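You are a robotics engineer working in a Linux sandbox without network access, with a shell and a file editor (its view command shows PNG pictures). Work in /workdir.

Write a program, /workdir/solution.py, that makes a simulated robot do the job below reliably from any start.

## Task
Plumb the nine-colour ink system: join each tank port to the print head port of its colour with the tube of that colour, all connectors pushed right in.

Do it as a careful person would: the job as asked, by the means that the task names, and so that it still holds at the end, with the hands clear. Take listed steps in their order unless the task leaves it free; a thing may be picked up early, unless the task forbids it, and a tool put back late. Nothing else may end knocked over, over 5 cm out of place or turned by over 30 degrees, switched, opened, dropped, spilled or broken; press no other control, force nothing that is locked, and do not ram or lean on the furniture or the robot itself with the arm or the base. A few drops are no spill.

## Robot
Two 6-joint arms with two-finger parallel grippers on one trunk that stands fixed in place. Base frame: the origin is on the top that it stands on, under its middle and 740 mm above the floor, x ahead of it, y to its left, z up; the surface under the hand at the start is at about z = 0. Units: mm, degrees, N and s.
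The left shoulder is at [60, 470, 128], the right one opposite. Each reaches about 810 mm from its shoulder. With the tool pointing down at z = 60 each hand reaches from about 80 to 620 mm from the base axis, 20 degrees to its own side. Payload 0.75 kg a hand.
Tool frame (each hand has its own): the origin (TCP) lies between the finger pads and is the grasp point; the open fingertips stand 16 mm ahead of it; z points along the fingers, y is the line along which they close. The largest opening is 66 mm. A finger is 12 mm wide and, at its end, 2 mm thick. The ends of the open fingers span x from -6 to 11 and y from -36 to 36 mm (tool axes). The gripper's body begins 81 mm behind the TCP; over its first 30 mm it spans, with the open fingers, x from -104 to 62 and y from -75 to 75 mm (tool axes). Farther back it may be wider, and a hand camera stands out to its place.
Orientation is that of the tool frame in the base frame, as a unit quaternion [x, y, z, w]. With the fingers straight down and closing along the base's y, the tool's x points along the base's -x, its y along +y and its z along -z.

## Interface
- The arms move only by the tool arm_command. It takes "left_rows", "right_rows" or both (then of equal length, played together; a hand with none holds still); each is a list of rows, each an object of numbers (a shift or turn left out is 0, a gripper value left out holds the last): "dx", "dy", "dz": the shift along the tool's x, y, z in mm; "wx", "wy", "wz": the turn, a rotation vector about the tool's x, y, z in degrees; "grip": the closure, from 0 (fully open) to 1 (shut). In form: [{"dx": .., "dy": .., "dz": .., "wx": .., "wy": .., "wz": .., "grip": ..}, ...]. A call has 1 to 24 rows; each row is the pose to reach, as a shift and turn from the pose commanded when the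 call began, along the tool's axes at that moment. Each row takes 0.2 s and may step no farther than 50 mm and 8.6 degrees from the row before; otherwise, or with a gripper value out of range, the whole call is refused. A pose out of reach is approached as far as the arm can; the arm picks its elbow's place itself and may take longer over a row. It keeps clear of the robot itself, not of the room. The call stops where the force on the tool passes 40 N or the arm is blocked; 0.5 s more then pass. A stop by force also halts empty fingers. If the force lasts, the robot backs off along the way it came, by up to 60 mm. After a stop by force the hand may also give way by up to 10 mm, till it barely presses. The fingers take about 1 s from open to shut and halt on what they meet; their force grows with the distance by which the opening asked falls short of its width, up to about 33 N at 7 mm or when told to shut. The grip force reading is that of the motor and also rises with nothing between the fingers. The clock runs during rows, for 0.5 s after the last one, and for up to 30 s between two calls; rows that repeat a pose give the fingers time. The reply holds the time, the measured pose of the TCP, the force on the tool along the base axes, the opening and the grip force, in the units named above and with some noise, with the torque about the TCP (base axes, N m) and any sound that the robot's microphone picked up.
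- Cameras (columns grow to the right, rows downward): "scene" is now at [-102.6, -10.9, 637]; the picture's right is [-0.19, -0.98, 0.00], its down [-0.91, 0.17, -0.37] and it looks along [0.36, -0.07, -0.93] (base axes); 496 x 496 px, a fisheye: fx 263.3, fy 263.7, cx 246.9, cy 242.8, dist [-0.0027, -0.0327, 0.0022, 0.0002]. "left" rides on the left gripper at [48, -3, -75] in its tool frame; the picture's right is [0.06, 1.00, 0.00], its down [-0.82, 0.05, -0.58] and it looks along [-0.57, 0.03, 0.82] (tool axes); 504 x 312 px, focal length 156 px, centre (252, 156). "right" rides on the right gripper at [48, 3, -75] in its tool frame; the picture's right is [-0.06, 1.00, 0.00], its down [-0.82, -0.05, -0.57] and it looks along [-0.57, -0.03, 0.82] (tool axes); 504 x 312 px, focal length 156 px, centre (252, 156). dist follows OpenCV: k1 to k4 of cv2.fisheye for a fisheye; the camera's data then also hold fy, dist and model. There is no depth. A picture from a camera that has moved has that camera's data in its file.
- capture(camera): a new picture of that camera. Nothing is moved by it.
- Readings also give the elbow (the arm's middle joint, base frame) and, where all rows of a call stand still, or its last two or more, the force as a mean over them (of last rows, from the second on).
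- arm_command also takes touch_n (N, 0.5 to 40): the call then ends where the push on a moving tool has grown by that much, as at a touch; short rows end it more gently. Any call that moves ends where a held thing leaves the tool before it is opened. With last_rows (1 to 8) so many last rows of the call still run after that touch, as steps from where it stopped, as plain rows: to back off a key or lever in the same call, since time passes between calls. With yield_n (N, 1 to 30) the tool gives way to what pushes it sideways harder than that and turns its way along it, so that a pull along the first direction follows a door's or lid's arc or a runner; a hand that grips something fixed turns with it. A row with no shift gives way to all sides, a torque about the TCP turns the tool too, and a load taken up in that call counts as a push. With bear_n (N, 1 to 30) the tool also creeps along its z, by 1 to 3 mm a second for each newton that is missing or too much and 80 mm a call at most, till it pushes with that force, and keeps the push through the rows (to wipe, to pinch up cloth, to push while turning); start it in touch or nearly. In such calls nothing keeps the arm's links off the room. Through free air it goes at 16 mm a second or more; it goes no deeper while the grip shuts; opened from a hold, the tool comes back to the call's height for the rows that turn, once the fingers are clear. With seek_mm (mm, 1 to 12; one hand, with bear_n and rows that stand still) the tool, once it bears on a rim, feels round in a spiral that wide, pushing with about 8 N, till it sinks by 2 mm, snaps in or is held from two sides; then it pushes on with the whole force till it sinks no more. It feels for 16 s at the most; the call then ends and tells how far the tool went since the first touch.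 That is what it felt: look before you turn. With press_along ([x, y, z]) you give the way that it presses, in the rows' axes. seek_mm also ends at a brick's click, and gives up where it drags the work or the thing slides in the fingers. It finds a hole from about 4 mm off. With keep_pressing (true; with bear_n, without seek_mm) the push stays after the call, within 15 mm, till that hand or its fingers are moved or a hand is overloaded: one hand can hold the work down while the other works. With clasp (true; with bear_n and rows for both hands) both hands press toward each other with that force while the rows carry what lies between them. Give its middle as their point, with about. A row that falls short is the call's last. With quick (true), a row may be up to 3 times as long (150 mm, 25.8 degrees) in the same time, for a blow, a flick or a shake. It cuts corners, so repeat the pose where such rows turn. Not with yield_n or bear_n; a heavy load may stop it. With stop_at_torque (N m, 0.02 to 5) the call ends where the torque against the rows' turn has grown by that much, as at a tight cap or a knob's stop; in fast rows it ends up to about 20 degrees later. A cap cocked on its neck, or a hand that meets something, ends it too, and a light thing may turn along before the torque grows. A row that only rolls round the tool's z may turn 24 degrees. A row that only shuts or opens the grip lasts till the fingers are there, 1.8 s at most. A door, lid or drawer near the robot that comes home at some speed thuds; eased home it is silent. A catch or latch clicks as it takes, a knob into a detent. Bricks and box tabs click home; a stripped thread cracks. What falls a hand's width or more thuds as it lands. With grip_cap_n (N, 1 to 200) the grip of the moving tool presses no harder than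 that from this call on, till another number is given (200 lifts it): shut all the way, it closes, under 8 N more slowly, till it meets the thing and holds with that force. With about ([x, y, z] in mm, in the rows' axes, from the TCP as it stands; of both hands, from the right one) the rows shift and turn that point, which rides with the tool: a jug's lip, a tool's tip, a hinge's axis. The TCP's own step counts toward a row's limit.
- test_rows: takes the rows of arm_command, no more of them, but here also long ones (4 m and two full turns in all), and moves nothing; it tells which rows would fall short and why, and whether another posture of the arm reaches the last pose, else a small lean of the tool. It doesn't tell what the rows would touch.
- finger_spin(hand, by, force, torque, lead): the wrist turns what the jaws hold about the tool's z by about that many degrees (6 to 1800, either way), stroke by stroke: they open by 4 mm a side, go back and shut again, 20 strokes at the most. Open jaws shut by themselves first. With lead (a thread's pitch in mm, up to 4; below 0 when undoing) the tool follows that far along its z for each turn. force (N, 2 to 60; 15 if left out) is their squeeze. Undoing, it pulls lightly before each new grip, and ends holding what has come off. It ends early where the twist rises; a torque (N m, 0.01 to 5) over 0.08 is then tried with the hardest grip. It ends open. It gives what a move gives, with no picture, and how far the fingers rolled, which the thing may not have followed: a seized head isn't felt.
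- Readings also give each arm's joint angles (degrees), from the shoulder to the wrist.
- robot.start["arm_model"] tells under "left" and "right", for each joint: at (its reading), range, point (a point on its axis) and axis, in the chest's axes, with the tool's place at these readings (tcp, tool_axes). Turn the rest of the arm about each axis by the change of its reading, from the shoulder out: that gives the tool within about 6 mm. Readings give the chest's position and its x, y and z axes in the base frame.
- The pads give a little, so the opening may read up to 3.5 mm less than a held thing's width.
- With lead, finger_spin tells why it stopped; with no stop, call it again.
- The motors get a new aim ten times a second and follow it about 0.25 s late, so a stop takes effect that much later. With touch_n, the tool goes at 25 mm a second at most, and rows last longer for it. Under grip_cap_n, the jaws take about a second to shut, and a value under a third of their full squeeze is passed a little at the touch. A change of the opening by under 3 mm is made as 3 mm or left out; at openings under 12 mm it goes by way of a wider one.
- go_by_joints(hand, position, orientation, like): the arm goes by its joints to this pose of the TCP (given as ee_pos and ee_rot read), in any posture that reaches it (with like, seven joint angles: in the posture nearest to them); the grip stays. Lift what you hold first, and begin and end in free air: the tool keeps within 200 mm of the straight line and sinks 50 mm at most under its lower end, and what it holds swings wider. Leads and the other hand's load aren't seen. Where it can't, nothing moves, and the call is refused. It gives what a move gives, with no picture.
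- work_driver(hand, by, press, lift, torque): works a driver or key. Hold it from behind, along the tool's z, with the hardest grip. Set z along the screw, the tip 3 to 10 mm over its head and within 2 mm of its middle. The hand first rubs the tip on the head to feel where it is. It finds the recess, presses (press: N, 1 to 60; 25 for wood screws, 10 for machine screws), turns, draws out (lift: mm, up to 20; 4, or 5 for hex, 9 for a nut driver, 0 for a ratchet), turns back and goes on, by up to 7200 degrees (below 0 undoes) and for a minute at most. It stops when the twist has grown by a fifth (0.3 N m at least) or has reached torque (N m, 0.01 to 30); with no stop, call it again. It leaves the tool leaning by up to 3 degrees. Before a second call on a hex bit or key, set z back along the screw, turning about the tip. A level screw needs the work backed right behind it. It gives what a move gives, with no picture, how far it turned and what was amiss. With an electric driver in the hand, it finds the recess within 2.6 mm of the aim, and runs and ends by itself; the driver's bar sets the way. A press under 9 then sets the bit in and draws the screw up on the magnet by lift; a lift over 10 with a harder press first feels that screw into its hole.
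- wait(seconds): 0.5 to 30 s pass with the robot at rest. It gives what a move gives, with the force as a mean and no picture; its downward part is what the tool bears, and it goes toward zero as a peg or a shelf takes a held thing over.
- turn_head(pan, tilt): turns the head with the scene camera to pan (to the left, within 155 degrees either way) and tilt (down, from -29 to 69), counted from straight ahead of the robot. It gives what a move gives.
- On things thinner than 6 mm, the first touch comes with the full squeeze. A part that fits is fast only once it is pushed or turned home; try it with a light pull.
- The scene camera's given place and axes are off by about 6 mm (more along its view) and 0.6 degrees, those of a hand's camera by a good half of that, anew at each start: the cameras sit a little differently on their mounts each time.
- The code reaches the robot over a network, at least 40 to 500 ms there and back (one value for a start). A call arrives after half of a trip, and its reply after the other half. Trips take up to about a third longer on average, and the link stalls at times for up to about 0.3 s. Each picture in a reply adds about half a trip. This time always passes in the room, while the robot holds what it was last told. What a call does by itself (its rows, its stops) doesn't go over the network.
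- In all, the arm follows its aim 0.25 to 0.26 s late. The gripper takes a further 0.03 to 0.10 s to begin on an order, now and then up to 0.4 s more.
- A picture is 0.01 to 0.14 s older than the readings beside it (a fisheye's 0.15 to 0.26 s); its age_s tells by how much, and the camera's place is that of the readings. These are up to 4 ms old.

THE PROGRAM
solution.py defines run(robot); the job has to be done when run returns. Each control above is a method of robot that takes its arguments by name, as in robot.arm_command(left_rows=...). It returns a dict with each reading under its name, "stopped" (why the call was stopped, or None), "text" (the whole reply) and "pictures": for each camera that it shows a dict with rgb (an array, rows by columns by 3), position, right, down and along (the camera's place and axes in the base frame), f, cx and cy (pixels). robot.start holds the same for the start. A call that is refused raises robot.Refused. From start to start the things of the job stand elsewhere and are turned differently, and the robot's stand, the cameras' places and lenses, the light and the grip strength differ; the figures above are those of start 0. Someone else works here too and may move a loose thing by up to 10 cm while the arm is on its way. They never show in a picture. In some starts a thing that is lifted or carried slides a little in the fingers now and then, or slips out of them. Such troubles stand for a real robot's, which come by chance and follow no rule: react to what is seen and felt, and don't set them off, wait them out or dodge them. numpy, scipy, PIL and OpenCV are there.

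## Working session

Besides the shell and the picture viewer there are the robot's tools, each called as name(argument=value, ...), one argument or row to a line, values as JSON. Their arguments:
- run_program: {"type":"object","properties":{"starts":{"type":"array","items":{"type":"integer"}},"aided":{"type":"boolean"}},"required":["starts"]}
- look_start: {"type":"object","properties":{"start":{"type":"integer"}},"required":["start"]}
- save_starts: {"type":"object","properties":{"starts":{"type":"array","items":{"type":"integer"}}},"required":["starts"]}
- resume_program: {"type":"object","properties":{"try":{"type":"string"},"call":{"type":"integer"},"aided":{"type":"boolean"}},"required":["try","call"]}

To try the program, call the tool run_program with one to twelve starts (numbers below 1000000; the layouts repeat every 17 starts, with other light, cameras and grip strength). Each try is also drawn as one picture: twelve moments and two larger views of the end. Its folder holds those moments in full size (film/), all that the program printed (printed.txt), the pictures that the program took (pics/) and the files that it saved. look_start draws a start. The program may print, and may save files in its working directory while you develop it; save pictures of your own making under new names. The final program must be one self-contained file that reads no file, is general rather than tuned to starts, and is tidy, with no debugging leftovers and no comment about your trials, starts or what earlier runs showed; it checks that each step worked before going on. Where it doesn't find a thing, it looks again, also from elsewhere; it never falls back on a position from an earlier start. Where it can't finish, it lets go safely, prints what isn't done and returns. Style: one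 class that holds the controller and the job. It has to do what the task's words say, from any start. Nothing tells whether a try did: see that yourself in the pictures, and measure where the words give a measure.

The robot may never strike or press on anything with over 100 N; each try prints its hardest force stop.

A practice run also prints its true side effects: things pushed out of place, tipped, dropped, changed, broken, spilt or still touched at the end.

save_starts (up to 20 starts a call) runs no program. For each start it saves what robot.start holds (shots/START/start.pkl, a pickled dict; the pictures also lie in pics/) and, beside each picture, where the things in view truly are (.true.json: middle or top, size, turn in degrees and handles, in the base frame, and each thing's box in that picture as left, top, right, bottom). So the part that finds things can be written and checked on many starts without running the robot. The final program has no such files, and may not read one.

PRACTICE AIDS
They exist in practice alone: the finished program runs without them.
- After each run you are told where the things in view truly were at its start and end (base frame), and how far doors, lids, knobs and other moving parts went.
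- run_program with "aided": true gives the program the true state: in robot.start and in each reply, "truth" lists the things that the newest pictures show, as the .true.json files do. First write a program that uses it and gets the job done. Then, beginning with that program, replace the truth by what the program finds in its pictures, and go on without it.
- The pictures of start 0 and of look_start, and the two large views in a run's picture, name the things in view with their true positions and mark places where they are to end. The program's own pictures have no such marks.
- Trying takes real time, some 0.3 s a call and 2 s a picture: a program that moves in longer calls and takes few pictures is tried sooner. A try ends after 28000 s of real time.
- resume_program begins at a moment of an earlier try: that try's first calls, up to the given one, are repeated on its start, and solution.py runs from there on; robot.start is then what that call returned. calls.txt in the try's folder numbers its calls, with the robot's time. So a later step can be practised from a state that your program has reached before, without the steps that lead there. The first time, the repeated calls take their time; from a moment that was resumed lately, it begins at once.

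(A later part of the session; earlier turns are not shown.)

View /workdir/pics/a.png

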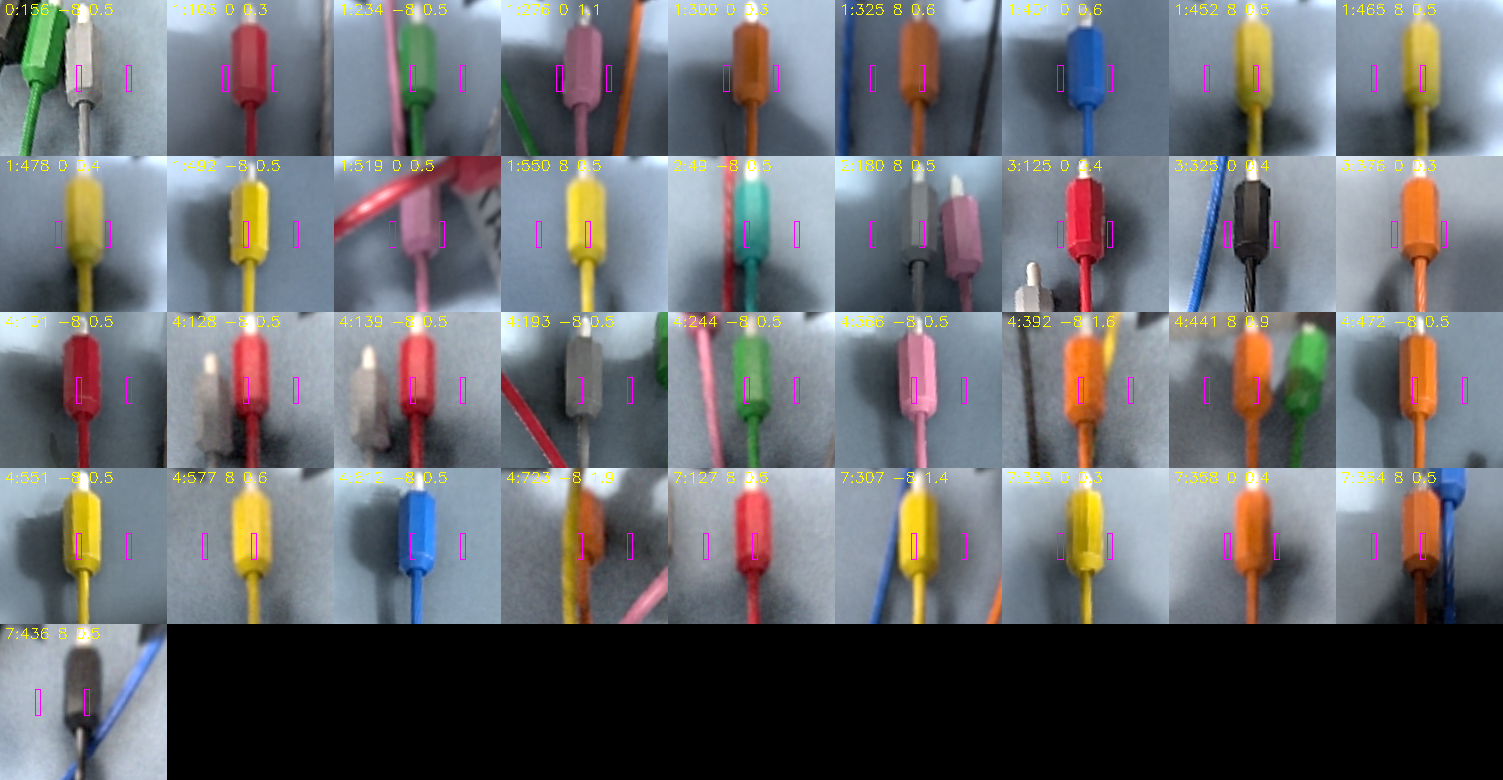

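```bash
cd /workdir; ls; ls dev dev/src; wc -l dev/src/*; cat dev/build.py; cat dev/src/00_head.py dev/src/10_kin.py
```

```text
dev
pics
runs
shots
solution.py
start0
dev:
base.py
build.py
cal0.py
cal1.pkl
cal1.py
cam.py
core.py
cv.py
dbg.py
e1.py
e10.py
e2.py
e3.py
e4.py
e5.py
e6.py
e7.py
e8.py
e9.py
fit1.pkl
fit1.py
fit2.py
full.py
fv.py
g.sh
hv.py
jid.py
kin.py
lib.py
n.sh
ov.py
s.py
sheet.py
src
src_019
sv.py
t1.py
t10.py
t11.py
t12.py
t13.py
t14.py
t15.py
t16.py
t2.py
t3.py
t4.py
t5.py
t6.py
t7.py
t8.py
t9.py
vw.py

dev/src:
00_head.py
10_kin.py
20_move.py
30_panel.py
40_find.py
50_grasp.py
60_plug.py
70_job.py
  126 dev/src/00_head.py
   94 dev/src/10_kin.py
  118 dev/src/20_move.py
  204 dev/src/30_panel.py
  164 dev/src/40_find.py
  192 dev/src/50_grasp.py
  190 dev/src/60_plug.py
   68 dev/src/70_job.py
 1156 total
import sys,glob
src=''.join(open(f).read() for f in sorted(glob.glob('/workdir/dev/src/*.py')))
open('/workdir/dev/core.py','w').write(src)
if len(sys.argv)>1:
    if sys.argv[1]=='final': open('/workdir/solution.py','w').write(src)
    else: open('/workdir/solution.py','w').write(src+'\n\n'+open('/workdir/dev/dbg.py').read()+'\n\n'+open(sys.argv[1]).read())
"""Plumbs a nine-colour ink system: every tube joins the tank and print head ports of its colour.

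Lengths are in mm and forces in N. Poses are (position, rotation matrix) in the base frame.
"""
from contextlib import suppress
from types import SimpleNamespace

import cv2
import numpy as np
from scipy.optimize import least_squares, linear_sum_assignment
from scipy.spatial.transform import Rotation

# Colours as they look once the light blue table has been balanced to TABLE.
INKS = dict(black=(.16, .16, .18), grey=(.62, .62, .64), blue=(.14, .35, .85),
            teal=(.15, .72, .68), red=(.85, .15, .22), pink=(1, .6, .78),
            yellow=(1, .88, .15), orange=(1, .5, .15), green=(.2, .65, .22))
NAMES = list(INKS)
BLACK, GREY = NAMES.index('black'), NAMES.index('grey')
RGB = np.array(list(INKS.values()))
TABLE = np.array([.84, 1, 1.14])

FAINT, CLEAR = .55, .87  # scores at which a connector is worth a look, and is believed

PORT_HEIGHT = 40
TUBE = 585      # length of a tube, between the middles of its connectors
RADIUS = 6.5    # of a connector's body, which runs from 18 behind its middle to 7 ahead of it
TIP = 18        # from a connector's middle to the tip of its pin
TILT = 22       # degrees, at which the fingers' front edges stand upright
OPENING = 24    # of the fingers while the hand looks past them
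SNUG = 17       # opening at which they just clear a connector
UP = np.array([0, 0, 1.])

# Of the joints from the shoulder out, in N mm per radian.
STIFFNESS = np.array([140, 400, 350, 55, 125, 15]) * 1000

# Outline of an open fingertip in the tool's x and y, 16 mm ahead of the TCP.
FINGERTIP = np.array([[-11.5, 39.1], [-0.8, 33.3], [9.2, 33.4], [5.9, 44]])

# Spread of an arm's unknowns: six joint offsets and four sags (degrees), camera turn (degrees),
# tool shift, shoulder height, and the shift and turn of the panel that the arm serves.
ARM_SPREAD = np.array([.7, 1, 1, 2, 2, 4, .5, .5, .5, .5, .4, .4, .4, 2, 2, 2, 3, 15, 15, 2])


def turn(vector):
    """Rotation matrix of a rotation vector in radians."""
    return cv2.Rodrigues(np.asarray(vector, float))[0]


def turn_of(matrix):
    """Rotation vector of a rotation matrix, in radians."""
    skew = (matrix - matrix.T)[[2, 0, 1], [1, 2, 0]] / 2
    sine = np.linalg.norm(skew)
    return skew * (np.arctan2(sine, (np.trace(matrix) - 1) / 2) / sine if sine > 1e-12 else 1)


def yawed(degrees):
    return turn(UP * np.radians(degrees))


def posture(yaw, tilt, lean=0):
    """Fingers down, facing yaw, tips tilted forward and the hand leaning to its right."""
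    return Rotation.from_euler('ZXY', [yaw, lean, -tilt], degrees=True).as_matrix() * [-1, 1, -1]


def chroma(colour):
    return colour / (colour.sum(-1, keepdims=True) + 1e-6)


def sample(image, pixels):
    """Values of an image at an array of (column, row) pairs, with a last axis of channels."""
    grid = pixels.reshape(-1, pixels.shape[-2], 2).astype(np.float32)
    values = cv2.remap(image, grid, None, cv2.INTER_LINEAR, borderMode=cv2.BORDER_REPLICATE)
    return values.reshape(*pixels.shape[:-1], -1)


def project(view, points, pose=None):
    """Pixels at which a view shows points; pose replaces the view's own camera pose."""
    place, axes = pose or view.pose
    rays = (points - place) @ axes
    if view.fisheye is None:
        return rays[..., :2] / np.maximum(rays[..., 2:], 1e-3) * view.focus + view.centre
    radius = np.linalg.norm(rays[..., :2], axis=-1, keepdims=True) + 1e-9
    angle = np.arctan2(radius, rays[..., 2:])
    angle = angle * np.polyval([*view.fisheye[::-1], 1], angle ** 2)
    return rays[..., :2] * angle / radius * view.focus + view.centre


def ramp(value, low, high):
    return np.clip((value - low) / (high - low), 0, 1)


def grid(*axes):
    """Every combination of the given coordinates, as rows."""
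    return np.stack(np.meshgrid(*axes, indexing='ij'), -1).reshape(-1, len(axes))


def raised(pose, by):
    return pose[0] + UP * by, pose[1]


def heard(reply, sound):
    return any(line.startswith('heard') and sound in line for line in reply['text'].splitlines())


def lying(x, y, yaw, **more):
    """A connector or a piece of tube on the table, with the way in which it points."""
    return SimpleNamespace(place=np.array([x, y, RADIUS]), yaw=(yaw + 180) % 360 - 180, **more)


class Setback(Exception):
    """A step did not work out and has to be tried afresh."""


class InkPlumber:
    """Controls both arms and their cameras, and does the job with them."""

    def __init__(self, robot):
        self.robot = robot
        self.random = np.random.default_rng(0)
        self.arms = [self.describe_arm('left', 1), self.describe_arm('right', -1)]
        self.left, self.right = self.arms
        self.pops, self.troubles = [], {}

    def other(self, arm):
        return self.right if arm is self.left else self.left

    # ---------------------------------------------------------------- kinematics

    def describe_arm(self, name, side):
        start = self.robot.start
        model, picture = start['arm_model'][name], start['pictures'][name]
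        chest = np.array(start['chest position'])
        joints = [i for i, (low, high) in enumerate(model['range']) if high > low]
        axes = np.array(model['axis'])[joints]
        arm = SimpleNamespace(
            name=name, side=side, joints=joints, zero=np.radians(model['at'])[joints],
            limits=np.radians(model['range'])[joints].T,
            points=np.array(model['point'])[joints] + chest,
            axes=axes / np.linalg.norm(axes, axis=1, keepdims=True),
            home=(model['tcp'] + chest, Rotation.from_matrix(model['tool_axes']).as_matrix().T),
            errors=np.zeros(len(ARM_SPREAD)), sightings={}, panel=None, known={}, plugged=set(),
            held=None, table=[], way=np.zeros(6), trim=np.zeros(3), anchored=False)
        arm.limits[0, 2] = np.radians(13)  # the elbow is straight just short of this
        self.take_readings(arm, start)
        arm.plan = arm.neutral = arm.q
        place, axes = arm.aim = self.chain(arm, arm.q)[:2]
        camera = np.array([picture['right'], picture['down'], picture['along']]).T
        arm.mount = arm.given_mount = (axes.T @ (picture['position'] - place),
                                       Rotation.from_matrix(axes.T @ camera).as_matrix())
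        return arm

    def take_readings(self, arm, reply):
        read = lambda key: np.array(reply[f'{arm.name}_{key}'])
        pose = read('ee_pos'), Rotation.from_quat(read('ee_rot')).as_matrix()
        rough = np.radians(read('joint angles'))[arm.joints]
        arm.q = self.solve(arm, pose, rough, self.chain)[0]
        arm.force, arm.width, arm.squeeze = read('wrist_force'), float(read('grip_width')), read('grasp_force')

    @staticmethod
    def chain(arm, q):
        """Nominal tool pose and Jacobian for joint readings q."""
        axes, shift = np.eye(3), np.zeros(3)
        lines, points = np.empty((2, 6, 3))
        for i, (axis, point, angle) in enumerate(zip(arm.axes, arm.points, q - arm.zero)):
            lines[i], points[i] = axes @ axis, axes @ point + shift
            axes = axes @ turn(axis * angle)
            shift = points[i] - axes @ point
        place = axes @ arm.home[0] + shift
        levers = place - points
        moments = lines[:, [1, 2, 0]] * levers[:, [2, 0, 1]] - lines[:, [2, 0, 1]] * levers[:, [1, 2, 0]]
        return place, axes @ arm.home[1], np.vstack([moments.T, lines.T])

    def true_chain(self, arm, q, errors=None):
        """Tool pose and Jacobian with the arm's joint offsets and sag allowed for."""
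        errors = arm.errors if errors is None else errors
        lever = self.chain(arm, q)[2][2]
        load = np.array([(lever[1] - lever[4]) / 400, (lever[2] - lever[4]) / 300,
                         lever[3] / 200, lever[4] / 200])
        offsets = errors[:6].copy()
        offsets[1:5] += load * errors[6:10]
        place, axes, jacobian = self.chain(arm, q + np.radians(offsets))
        return place + axes @ errors[13:16] + UP * errors[16], axes, jacobian

    def solve(self, arm, pose, q, chain=None):
        """Joint readings near q that give a tool pose, and by how far they miss it."""
        weights = np.array([1, 1, 1, 200, 200, 200])
        for _ in range(40):
            place, axes, jacobian = (chain or self.true_chain)(arm, q)
            miss = np.r_[pose[0] - place, turn_of(pose[1] @ axes.T)] * weights
            if np.linalg.norm(miss) < .01:
                break
            jacobian = jacobian * weights[:, None]
            step = np.linalg.solve(jacobian.T @ jacobian + 4 * np.eye(6), jacobian.T @ miss)
            q = np.clip(q + step * min(1, .3 / np.abs(step).max()), *arm.limits)
        return q, np.linalg.norm(miss)

    def tool(self, arm):
        return self.true_chain(arm, arm.q)[:2]

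    def camera(self, arm, q, errors=None):
        errors = arm.errors if errors is None else errors
        place, axes, _ = self.true_chain(arm, q, errors)
        return place + axes @ arm.mount[0], axes @ turn(np.radians(errors[10:13])) @ arm.mount[1]

    def reaches(self, arm, pose):
        """Whether a pose can be taken with room to spare in every joint."""
        q, miss = self.solve(arm, pose, arm.neutral)
        room = np.degrees(np.minimum(q - arm.limits[0], arm.limits[1] - q))
        return miss < .5 and (room > [5, 5, 14, 5, 4, 4]).all()

    def clears_robot(self, arm, pose):
        """Whether the hand keeps clear of the robot's own body at a pose and a little beyond it."""
        nearest = min((arm.points[0] - pose[0]) * [1, 1, 0], -pose[0] * [1, 1, 0], key=np.linalg.norm)
        if np.linalg.norm(nearest) > 240:
            return True
        beyond = pose[0] + 4 * nearest / np.linalg.norm(nearest) - 7 * UP, pose[1]
        poses = [(np.array([300, 100 + 300 * arm.side, 250]), posture(0, 0)),
                 self.chain(arm, self.solve(arm, beyond, arm.neutral)[0])[:2]]
        return 'row 2' not in self.robot.test_rows(**{arm.name + '_rows': self.rows(arm, poses)})['text']
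```

```bash
cd /workdir; cat dev/src/20_move.py dev/src/30_panel.py
```

```text
    # ---------------------------------------------------------------- motion

    def lag(self, arm, q, way):
        """How far the command has to lead joints that move in the directions way."""
        place, axes, jacobian = self.chain(arm, q)
        reach = np.linalg.norm((place - 200 * axes[:, 2] - arm.points[0])[:2]) / 400
        weight = np.array([0, -1.2 * reach, -.35, jacobian[2, 3] / 600, jacobian[2, 4] / 600, 0])
        friction = np.array([.13, .55 * reach + .47, .41, .1, .17, .12])
        return np.radians(weight + friction * way)

    @staticmethod
    def between(start, end, step, angle):
        """Poses along the straight way to end, at most step mm and angle degrees apart."""
        shift, spin = end[0] - start[0], turn_of(end[1] @ start[1].T)
        count = int(max(np.linalg.norm(shift) / step, np.degrees(np.linalg.norm(spin)) / angle)) + 1
        return [(start[0] + shift * t, turn(spin * t) @ start[1])
                for t in np.arange(1, count + 1) / count]

    @staticmethod
    def rows(arm, poses, grip=None):
        """Nominal poses as shifts and turns from the pose that was commanded last."""
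        place, axes = arm.aim
        rows = []
        for pose in poses:
            values = np.r_[axes.T @ (pose[0] - place), np.degrees(turn_of(axes.T @ pose[1]))]
            rows.append(dict(zip(('dx', 'dy', 'dz', 'wx', 'wy', 'wz'), values.tolist())))
            if grip is not None:
                rows[-1]['grip'] = float(np.clip(1 - grip / 65.5, 0, 1))
        return rows

    def command(self, arm, poses, grip=None):
        reply = self.robot.arm_command(**{arm.name + '_rows': self.rows(arm, poses, grip)})
        self.take_readings(arm, reply)
        if heard(reply, 'pop'):
            self.pops.append(self.tool(arm)[0])
        arm.aim = poses[-1]
        if reply['stopped'] or 'out of reach' in reply['text']:
            arm.anchored = False
        if reply['stopped']:
            arm.plan, arm.way = arm.q, np.zeros(6)
            arm.aim = self.chain(arm, arm.q + self.lag(arm, arm.q, arm.way))[:2]
        return reply

    def play(self, arm, aims, grip=None, hold=2):
        """Commands a series of joint angles, and holds the last so that the arm settles."""
        poses = [arm.aim]
        for aim in aims:
            poses += self.between(poses[-1], self.chain(arm, aim)[:2], 49, 8.4)
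        poses += poses[-1:] * hold
        for first in range(1, len(poses), 24):
            reply = self.command(arm, poses[first:first + 24], grip)
            if reply['stopped']:
                break
        return reply

    def move(self, arm, *poses, grip=None, hold=2):
        """Moves the tool through true poses, leading each joint by its friction and weight."""
        q, way, pose, aims = arm.plan, arm.way, self.true_chain(arm, arm.plan)[:2], []
        for goal in poses:
            for pose in self.between(pose, (goal[0] + arm.trim, goal[1]), 38, 7.2):
                target, miss = self.solve(arm, pose, q)
                if miss > 60:
                    raise Setback('a pose is out of reach')
                way = np.where(np.abs(target - q) > np.radians(.02), np.sign(target - q), way)
                q = target
                aims.append(q + self.lag(arm, q, way))
        arm.plan, arm.way = q, way
        return self.play(arm, aims, grip, hold)

    def glide(self, arm, *poses, gain=.6, grip=None):
        """A step of a straight approach. What it misses by is returned, and made up for next time."""
        self.move(arm, *poses, grip=grip)
        miss = poses[-1][0] - self.tool(arm)[0]
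        arm.trim = np.clip(arm.trim + gain * miss, -4, 4)
        return miss

    def travel(self, arm, pose, *further, grip=None):
        """Goes to a pose by a way that passes high over the tubes."""
        arm.trim = np.zeros(3)
        high = lambda end: raised(end, max(0, 95 - end[0][2]))
        if not arm.anchored:
            self.move(arm, high(self.tool(arm)))
            self.anchor(arm, self.chain(arm, arm.q)[:2])
        start = self.true_chain(arm, arm.plan)[:2]
        poses = [high(start)] * bool(start[0][2] < 85)
        ends = [high(start), high(pose)]
        if any(map(self.hits_panel, self.between(*ends, 20, 10)[:-1])):
            ends = [(place - [50, 0, 0], axes) for place, axes in ends]
            poses += ends
        goal = self.solve(arm, pose, arm.neutral)[0]
        if abs(goal[5] - goal[0] - arm.plan[5] + arm.plan[0]) > 2.8:  # the short way round ends at the wrist's stop
            poses.insert(len(poses) - (ends[1] is poses[-1] if poses else 0), ((ends[0][0] + ends[1][0]) / 2, posture(0, TILT)))
        poses += [high(pose)] * bool(pose[0][2] < 85)
        if self.move(arm, *poses, pose, *further, grip=grip)['stopped']:
            raise Setback('the hand met something on its way')

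    def anchor(self, arm, pose):
        """Commands a pose outright, since after a stop the last command is only roughly known."""
        with suppress(self.robot.Refused):
            self.take_readings(arm, self.robot.go_by_joints(
                hand=arm.name, position=pose[0].tolist(),
                orientation=Rotation.from_matrix(pose[1]).as_quat().tolist()))
            arm.aim, arm.plan, arm.way, arm.anchored = pose, arm.q, np.zeros(6), True

    def push(self, arm, pose, force):
        """Holds the tool at a pose and winds up the soft joints so that it exerts a force."""
        arm.plan = self.solve(arm, pose, arm.plan)[0]
        windup = force @ self.chain(arm, arm.plan)[2][:3] / STIFFNESS
        return self.play(arm, [arm.plan + self.lag(arm, arm.plan, arm.way) + windup], hold=3)

    def relax(self, arm):
        """Lets the arm rest where it is, pressing on nothing."""
        arm.plan, arm.way = arm.q, np.zeros(6)
        self.play(arm, [arm.q + self.lag(arm, arm.q, arm.way)], hold=0)

    def set_grip(self, arm, width):
        return self.command(arm, [arm.aim], width)

    # ---------------------------------------------------------------- panels and calibration

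    def look(self, arm=None):
        """A new picture from an arm's camera, or from the head."""
        name = arm.name if arm else 'scene'
        picture = self.robot.capture(camera=name)['pictures'][name]
        given = (np.array(picture['position']),
                 np.array([picture['right'], picture['down'], picture['along']]).T)
        if arm:
            axes = given[1] @ arm.given_mount[1].T
            arm.q = self.solve(arm, (given[0] - axes @ arm.given_mount[0], axes), arm.q, self.chain)[0]
        return SimpleNamespace(
            image=picture['rgb'].astype(np.float32), arm=arm, q=arm and arm.q, width=arm and arm.width,
            pose=self.camera(arm, arm.q) if arm else given, fisheye=picture.get('dist'),
            focus=np.array([picture['f'], picture.get('fy', picture['f'])], np.float32),
            centre=np.array([picture['cx'], picture['cy']], np.float32))

    def find_panels(self, view):
        """Finds both rows of coloured ports in an overview, and the order of their colours."""
        xs, ys = np.arange(150, 750, 2.), np.arange(-550, 700, 2.)
        x, y = np.meshgrid(xs, ys, indexing='ij')
        level = lambda z: sample(view.image, project(view, np.dstack([x, y, 0 * x + z])))
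        balance = TABLE / np.median(level(0)[:150, 175:500].reshape(-1, 3), 0)
        like = lambda image, colour, spread: np.exp(
            -((chroma(image) - chroma(np.array(colour))) ** 2).sum(-1) / spread ** 2)
        floor, foot, ports, roof = (level(z) * balance for z in (0, 19, 43, 66))
        floor, roof = np.roll(floor, 4, 0), np.roll(roof, -5, 0)
        shade = np.clip(1.5 * (1 - roof.mean(-1) / (foot.mean(-1) + .05)), 0, 1)
        frame = like(foot, (1, 1, 1), .05) + like(floor, TABLE, .03) + shade * like(roof, (1, 1, 1), .08)
        pale = np.log(cv2.blur(ports, (1, 9)).min(-1) + .05)
        ports = cv2.blur(ports, (7, 9))
        tone = ports.mean(-1) / (cv2.blur(foot, (5, 3)).mean(-1) + .02)
        inks = np.dstack([like(ports, RGB[0], .1) * np.exp(-((tone - .25) / .25) ** 2),
                          like(ports, RGB[1], .035) * np.exp(-((tone - .8) / .3) ** 2),
                          *(like(ports, colour, .15) for colour in RGB[2:])]).astype(np.float32)
        unclaimed, panels = np.ones(x.shape), []
        inner = lambda image, by: image[40 + by[0]:by[0] - 40, 90 + by[1]:by[1] - 90]
        for name, pitch in (('tank', 38), ('print head', 30)):
            found = []
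            for yaw in range(-24, 25, 2):
                steps = np.outer(4.5 - np.arange(19) / 2, yawed(yaw)[:2, 1]) * pitch / 2
                steps = np.rint(steps).astype(int)
                score = np.max([inner(inks, step) for step in steps[1::2]], 0).sum(-1)
                for before, step, after in zip(steps[::2], steps[1::2], steps[2::2]):
                    gaps = np.minimum(inner(pale, before), inner(pale, after)) - inner(pale, step)
                    score = score + inner(frame, step) / 2 + 2 * np.clip(gaps, -.3, .3)
                score *= inner(unclaimed, (0, 0))
                i, j = np.unravel_index(score.argmax(), score.shape)
                found.append((score[i, j], xs[i + 40], ys[j + 90], yaw))
            score, *place, yaw = max(found)
            unclaimed[np.hypot(x - place[0], y - place[1]) < 250] = 0
            spots = np.array([[[0, (4 - i) * pitch + u, 43 + v] for u in (-5, 0, 5) for v in (-6, 0, 6)]
                              for i in range(9)]) @ yawed(yaw).T + [*place, 0]
            seen = sample(view.image, project(view, spots)).mean(1) * balance
            tones = np.log(seen.mean(1) / seen.mean())[:, None] - np.log(RGB.mean(1) / RGB.mean())
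            cost = ((chroma(seen)[:, None] - chroma(RGB)) ** 2).sum(-1) + .01 * tones ** 2
            panels.append(SimpleNamespace(name=name, pitch=pitch, guess=np.array([*place, yaw]),
                                          score=score, order=linear_sum_assignment(cost)[1].tolist()))
        return panels

    @staticmethod
    def panel_pose(arm, errors=None):
        """Middle of the foot of the arm's panel; its x points into the ports."""
        x, y, yaw = arm.panel.guess + (arm.errors if errors is None else errors)[17:20]
        return np.array([x, y, 0]), yawed(yaw)

    def port(self, arm, ink):
        place, axes = self.panel_pose(arm)
        across = (4 - arm.panel.order.index(ink)) * arm.panel.pitch
        return place + axes @ [0, across, PORT_HEIGHT], axes

    def camera_at_panel(self, arm, q, errors=None):
        (place, axes), (origin, frame) = self.camera(arm, q, errors), self.panel_pose(arm, errors)
        return frame.T @ (place - origin), frame.T @ axes

    @staticmethod
    def patch_edges(panel):
        """Points on the edges of the colour patches, their normals and the contrast there."""
        edges = []
        for i, ink in enumerate(panel.order):
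            y, contrast = (4 - i) * panel.pitch, np.log(1.05 / (RGB[ink] + .05))
            for side in (-1, 1):
                edges += [((0, y + 13 * side, z), (0, side, 0), contrast) for z in np.linspace(30, 61, 6)]
                edges += [((0, y + u, 45.6 + 18.6 * side), (0, 0, side), contrast)
                          for u in np.linspace(-9.5, 9.5, 4)]
        return np.array(edges, np.float32).transpose(1, 0, 2)

    def fit_panel(self, view, spread):
        """Camera pose in the panel's frame from the patch edges, searched within spread."""
        place, axes = start = self.camera_at_panel(view.arm, view.q)
        pivot = place + 100 * axes[:, 2]
        points, normals, contrast = self.patch_edges(view.arm.panel)
        size = np.array(view.image.shape[1::-1])
        inside = lambda pixels, margin: (np.abs(pixels - size / 2) < size / 2 + margin).all(-1)
        keep = (inside(project(view, points, start), 40) & ((points - place) @ axes[:, 2] > 30)
                & (np.linalg.norm(points - place, axis=1) < 330))
        points, normals, contrast = points[keep], normals[keep], contrast[keep]
        if len(points) < 20:
            return None

        def shifted(change):
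            spin = Rotation.from_rotvec(np.radians(change[..., 3:])).as_matrix()
            return spin @ (place - pivot) + pivot + change[..., :3], spin @ axes

        def mismatch(outer, inner):
            return 4 * ((outer - inner - contrast) ** 2).sum(-1) / (contrast ** 2).sum(-1)

        logs = np.log(cv2.GaussianBlur(view.image, (0, 0), .7) + 6)
        change, scatter = np.zeros(6), np.diag(spread ** 2)
        for depth in (5, 5, 4, 4, 3, 3, 2.5, 2, 2, 1.5, 1.5):
            trials = self.random.multivariate_normal(change, scatter, 600)
            places, frames = shifted(trials)
            poses = places[:, None].astype(np.float32), frames.astype(np.float32)
            outer, inner = (sample(logs, project(view, points + offset * normals, poses))
                            for offset in (min(depth, 2), -depth))
            score = np.exp(-mismatch(outer, inner)).sum(1) - ((trials / spread) ** 2).sum(1) / 2
            best = trials[np.argsort(-score)[:30]]
            change, scatter = best.mean(0), np.cov(best.T) * 1.4 + .03 * np.eye(6)
        across = np.linspace(-2, 2, 17)[:, None]
        for _ in range(4):
            pose = shifted(change)
            cuts = sample(view.image, project(view, points[:, None] + across * normals[:, None], pose))
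            inner, outer = cuts[:, :3].mean(1), cuts[:, -3:].mean(1)
            rise = (outer - inner) / (((outer - inner) ** 2).sum(-1, keepdims=True) + 1e-6)
            offset = 2.125 - ((cuts - inner[:, None]) * rise[:, None]).sum((1, 2)) / 4
            pixels = project(view, points, pose)
            good = ((mismatch(np.log(outer + 6), np.log(inner + 6)) < 1.3) & (np.abs(offset) < 1.3)
                    & inside(pixels, -4))
            if good.sum() < 12:
                return None
            seen = project(view, points + offset[:, None] * normals, pose)[good]
            along = (project(view, points + np.cross(normals, [1, 0, 0]), pose) - pixels)[good]
            normal = along[:, ::-1] * [1, -1] / np.linalg.norm(along, axis=1, keepdims=True)
            gaps = lambda trial: ((project(view, points[good], shifted(trial)) - seen) * normal).sum(1)
            gap = gaps(change)
            slopes = np.array([gaps(change + nudge) - gap for nudge in .01 * np.eye(6)]) / .01
            weighted = slopes / (1 + (gap / .5) ** 2) / .4 ** 2
            information = weighted @ slopes.T
            change = change - np.linalg.solve(information + np.diag(spread ** -2),
                                              weighted @ gap + change / spread ** 2)
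        doubt = np.linalg.inv(information + 1e-4 * np.eye(6)) + np.diag([.3] * 3 + [.1] * 3) ** 2
        return SimpleNamespace(q=view.q, pose=shifted(change), pivot=pivot + change[:3], change=change,
                               weight=np.linalg.cholesky(np.linalg.inv(doubt)).T, support=good.sum())

    def sight_panel(self, view, label, spread, tries=1):
        """Adds a view of the panel to the arm's calibration, in place of one of the same label."""
        arm = view.arm
        fits = [self.fit_panel(view, np.repeat(spread, 3).astype(float)) for _ in range(tries)]
        fit = max(filter(None, fits), key=lambda fit: fit.support, default=None)
        if fit is None or fit.support < 25:
            return False
        arm.sightings[label] = fit

        def misfit(errors):
            terms = [errors / ARM_SPREAD]
            for seen in arm.sightings.values():
                place, axes = self.camera_at_panel(arm, seen.q, errors)
                spin = axes @ seen.pose[1].T
                shift = place + spin @ (seen.pivot - seen.pose[0]) - seen.pivot
                term = seen.weight @ np.r_[shift, np.degrees(turn_of(spin))]
                terms.append(term / (1 + term @ term / 100) ** .25)
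            return np.concatenate(terms)

        arm.errors = least_squares(misfit, arm.errors, x_scale=ARM_SPREAD, method='lm', max_nfev=90).x
        view.pose = self.camera(arm, view.q)
        return True

    def fit_fingertips(self, arm, views):
        """Corrects the camera's place on the hand by the outline of the open fingertips."""
        bright = np.sort([view.image.mean(-1) for view in views], 0)[-2]
        bright = np.log(cv2.GaussianBlur(bright, (0, 0), .8) + 10)
        points, normals = [], []
        for start, end in zip(FINGERTIP, FINGERTIP[1:]):
            normal = (end - start)[::-1] * [1, -1] / np.linalg.norm(end - start)
            for side in (-1, 1):
                points += [[*((start + (end - start) * t) * [1, side]), 16] for t in np.linspace(.1, .9, 8)]
                normals += [[*(normal * [1, side]), 0]] * 8
        place, axes = arm.mount
        for span in (9, 4, 1.5, .6):
            steps = np.linspace(-span, span, 15)
            places = place + np.stack(np.meshgrid(steps, steps, steps), -1).reshape(-1, 1, 3)
            depth = max(.7, span / 4) * np.array(normals)
            outer, inner = (sample(bright, project(views[0], points + side * depth, (places, axes)))
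                            for side in (1, -1))
            place = places[(outer - inner).sum((1, 2)).argmax(), 0]
        arm.mount = place, axes

    def calibrate(self, arm):
        """Learns the arm's errors from views of its panel in different postures."""
        side, views = arm.side, []
        self.anchor(arm, (self.tool(arm)[0], posture(0, 0)))
        arm.neutral = arm.q
        for back, across, height, yaw, tilt, lean in (
                (170, -40, 130, 0, 22, 0), (110, -70, 90, 0, 20, 0), (90, 0, 80, 0, 20, 20),
                (100, -20, 80, -35, 20, 10), (90, -30, 80, 40, 20, 0), (110, -50, 75, 80, 20, 10),
                (130, 40, 110, 0, 5, 10)):
            origin, frame = self.panel_pose(arm)
            self.move(arm, (origin + frame @ [-back, -side * across, height],
                            frame @ posture(side * yaw, tilt, -side * lean)), grip=66)
            views.append(self.look(arm))
            self.sight_panel(views[-1], len(views), *(((3, 1.5), 1) if arm.sightings else ((10, 3.5), 4)))
        self.fit_fingertips(arm, views)
        self.sight_panel(views[-1], len(views), (3, 1.5))
```

```bash
cd /workdir; cat dev/src/40_find.py
```

```text
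    # ---------------------------------------------------------------- finding connectors

    def search(self, score, spread, rounds=7):
        """The change near zero that scores best, found by ever narrower random trials."""
        change, scatter = np.zeros(len(spread)), np.diag(np.square(spread))
        for _ in range(rounds):
            trials = self.random.multivariate_normal(change, scatter, 500)
            best = trials[np.argsort(-score(trials))[:30]]
            change, scatter = best.mean(0), np.cov(best.T) * 1.5 + 1e-4 * np.diag(np.square(spread))
        return change

    @staticmethod
    def clear_of_fingers(view):
        """Mask of the pixels of a hand's picture that look past its fingers."""
        rows, columns = np.indices(view.image.shape[:2])
        place, axes = view.arm.mount
        rays = np.dstack([(np.dstack([columns, rows]) - view.centre) / view.focus, rows * 0 + 1]) @ axes.T
        x, y, _ = np.moveaxis(place + rays * (16 - place[2]) / np.maximum(rays[..., 2:], .01), 2, 0)
        beside = np.abs(y) - view.width / 2
        clear = (x > 11.5 - .32 * beside) | (beside < -1.5)
        clear[[0, -1]] = clear[:, [0, -1]] = False
        return clear

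    def classify(self, view):
        """Adds to a view how much each pixel looks like each ink, like a white pin, and like
        anything but bare table."""
        clear = self.clear_of_fingers(view)
        pixels = project(view, grid(np.arange(100, 460, 4.), np.arange(-280, 520, 4.), [0]).reshape(90, -1, 3))
        seen = sample(view.image, pixels)[sample(clear.astype(np.float32), pixels)[..., 0] > .9]
        if len(seen) < 100:
            seen = view.image[clear]
        image = view.image / (np.median(seen[seen.mean(1) >= .5 * np.percentile(seen.mean(1), 80)], 0) + 1e-3)
        tint = chroma(image + .03)
        u, v = tint[..., 0] - tint[..., 2], (tint[..., 1] - 1 / 3) * 1.55
        hue, strength = np.degrees(np.arctan2(v, u)), np.hypot(u, v)
        near = lambda centre, spread: np.exp(-(((hue - centre + 180) % 360 - 180) / spread) ** 2)
        light = image.mean(-1)
        tone = light / (cv2.medianBlur(np.clip(light * 120, 1, 255).astype(np.uint8), 41) / 120)
        warm = ramp(u, .02, .05) * ramp(strength, .16, .11) * ramp(np.abs(v), .05, .025)
        view.inks = (clear[..., None] * np.dstack([
            ramp(tone, .6, .45) * ramp(strength, .2, .14), warm * ramp(tone, .5, .65),
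            near(186, 22) * ramp(strength, .05, .15), near(143, 22) * ramp(strength, .05, .14),
            near(-29, 12) * ramp(strength, .18, .3),
            near(-36, 16) * ramp(strength, .05, .11) * ramp(strength, .36, .28),
            near(13, 13) * ramp(strength, .1, .2), near(-9, 11) * ramp(strength, .12, .22),
            near(84, 30) * ramp(strength, .05, .13), warm * ramp(tone, 1.05, 1.3)])).astype(np.float32)
        tinted = cv2.GaussianBlur(np.dstack([u, v]), (0, 0), .8)
        tinted = np.maximum(ramp(np.linalg.norm(tinted, axis=-1), .07, .13), ramp(tinted[..., 0], .035, .06))
        view.taken = np.where(clear, np.maximum(tinted, ramp(tone, .35, .25)), .1).astype(np.float32)
        return view

    @staticmethod
    def on_table(view, image, poses, points, height=RADIUS):
        """Values of an image at points (along, across) of things that lie at poses (x, y, yaw)."""
        poses = np.atleast_2d(poses)
        spots = (poses[:, :2] @ [1, 1j])[:, None] + np.exp(1j * np.radians(poses[:, 2:])) * (points @ [1, 1j])
        return sample(image, project(view, np.dstack([spots.real, spots.imag, np.full(spots.shape, height)])))

    def may_lie_at(self, view, ink, spots):
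        """Whether the loose end that a view's arm has to plug in may lie at spots on the table."""
        arm, x, y = view.arm, spots[..., 0], spots[..., 1]
        other = self.other(arm)
        free = (x > 40) & (x < 560) & (y > -360) & (y < 660)
        free &= (y - 120) * arm.side > (-200 if ink in other.plugged else -20)
        free &= np.hypot(x - arm.points[0][0], y - arm.points[0][1]) > 80
        for server in self.arms:
            origin, frame = self.panel_pose(server)
            local = (spots - origin) @ frame
            free &= (local[..., 0] < -5) | (np.abs(local[..., 1]) > 4.5 * server.panel.pitch + 25)
        if ink in other.plugged:
            place, axes = self.port(other, ink)
            sight = place - 13 * axes[:, 0] - view.pose[0]
            behind = view.pose[0] + sight * (RADIUS - view.pose[0][2]) / sight[2]
            free &= np.linalg.norm(spots - behind, axis=-1) > 32
        return free

    def find_connector(self, view, ink, around, radius):
        """The likeliest loose connector of an ink within radius of a spot, with a score that is
        about 1.4 where its body, pin and tube all show."""
        lengthwise = np.linspace(-16, 5, 6)
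        body, tube, pin = grid(lengthwise, [-4.5, 0, 4.5]), grid([-22, -28, -34, -40], [0]), grid([9.5, 12.5, 15.5], [0])
        parts = ((body, 1, 0), (tube, .3, 0), (pin, .3, 1), (grid(lengthwise, [-9.5, 9.5]), -.6, 0),
                 (grid([9.5, 12.5], [-5, 5]), -.3, 0), (grid([-20.5, -23.5], [-5.5, 5.5]), -.3, 0))
        points = np.concatenate([part[0] for part in parts])
        weights = np.concatenate([np.tile(np.eye(2)[layer] * weight / len(spots), (len(spots), 1))
                                  for spots, weight, layer in parts])
        maps = cv2.GaussianBlur(view.inks[..., [ink, -1]], (0, 0), .6)
        score = lambda poses: (self.on_table(view, maps, poses, points) * weights).sum((1, 2))
        steps = np.arange(-radius, radius + 1, 2.)
        spots = (grid(steps, steps, [0]) + [*around[:2], RADIUS]).reshape(len(steps), -1, 3)
        seen = sample(maps, project(view, spots))[..., 0]
        blobs = cv2.GaussianBlur(seen, (0, 0), 2.2) - .7 * cv2.GaussianBlur(seen, (0, 0), 6)
        blobs *= self.may_lie_at(view, ink, spots) & (blobs == cv2.dilate(blobs, np.ones((9, 9))))
        poses = []
        for peak in np.argsort(-blobs, None)[:25]:
            if blobs.flat[peak] > .05:
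                trials = grid([-4, 0, 4], [-4, 0, 4], np.arange(-180., 180, 8))
                ahead = np.exp(1j * np.radians(trials[:, 2])) * 5.5
                trials[:, :2] += spots.reshape(-1, 3)[peak, :2] + np.c_[ahead.real, ahead.imag]
                poses.append(trials[score(trials).argmax()])
        found = []
        for pose in sorted(poses, key=lambda pose: -score(pose)[0])[:5]:
            pose = pose + self.search(lambda trials: score(pose + trials), [2, 2, 6], 4)
            shares, trailing, white = (self.on_table(view, view.inks, pose, part)[0].mean(0)
                                       for part in (body, tube, pin))
            doubt = (2 * (shares[:9].max() - shares[ink]) + 2 * shares[BLACK] * (ink == GREY)
                     + .4 * ramp(trailing[ink], .25, .05) + .2 * ramp(white[-1], .25, .05))
            connector = lying(*pose, score=score(pose)[0] - doubt)
            sight, axis = connector.place - view.pose[0], yawed(connector.yaw)[:, 0]
            connector.place -= 4.2 * max(0, axis @ sight / -sight[2]) * axis  # its top hides the table ahead
            found.append(connector)
        return max(found, key=lambda connector: connector.score, default=None)

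    def trace_tube(self, view, ink, connector):
        """Poses (x, y, yaw) every 8 mm back along a connector's tube, and how well it shows at each."""
        shows = lambda poses: self.on_table(view, colour, poses, grid([0, 4], [0]), 4).mean((1, 2))
        colour = cv2.GaussianBlur(view.inks[..., ink], (0, 0), .8)
        start = connector.place - 18 * yawed(connector.yaw)[:, 0]
        paths, merit, bends = np.array([[[*start[:2], connector.yaw]]]), np.zeros(1), np.arange(-18, 19, 4.5)
        for _ in range(25):
            bend = np.tile(bends, len(paths))
            paths, merit = np.repeat(paths, len(bends), 0), np.repeat(merit, len(bends))
            yaw = np.radians(paths[:, -1, 2] + bend)
            ends = paths[:, -1] + np.c_[-8 * np.cos(yaw), -8 * np.sin(yaw), bend]
            merit = merit + shows(ends) - (bend / 28) ** 2
            best = np.argsort(-merit)[:400]
            paths, merit = np.concatenate([paths, ends[:, None]], 1)[best], merit[best]
        return paths[0, 1:], shows(paths[0, 1:])

    def look_down(self, arm, spot, height=200):
        """Takes a picture from above a spot, or as near to it as the arm gets."""
        home = np.array([280, 100 + 300 * arm.side, height])
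        for share in np.linspace(0, 1, 11):
            pose = (1 - share) * np.r_[spot[:2], height] + share * home, posture(0, 0)
            if self.reaches(arm, pose):
                break
        self.travel(arm, pose, grip=OPENING)
        return self.classify(self.look(arm))

    def survey(self, arm):
        """Notes where the connectors on the arm's side lie."""
        for x in (400, 270, 140):
            spot = np.array([x, 100 + 290 * arm.side])
            view = self.look_down(arm, spot)
            for ink in range(9):
                seen = self.find_connector(view, ink, spot, 220)
                if seen and seen.score > (arm.known[ink].score if ink in arm.known else FAINT):
                    arm.known[ink] = seen

    def locate(self, arm, ink):
        """Looks for a connector where it was seen last, and then all over the arm's side."""
        spots = [arm.known[ink].place] if ink in arm.known else []
        spots += [(x, 100 + across * arm.side) for across in (320, 170, 450, 40) for x in (430, 300, 170)]
        best = None
        for spot in spots:
            seen = self.find_connector(self.look_down(arm, spot), ink, spot, 200)
            if seen and seen.score > (best.score if best else FAINT):
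                best = arm.known[ink] = seen
            if best and best.score > CLEAR:
                break
        if best is None:
            raise Setback('its connector is not to be seen')
        return best
```

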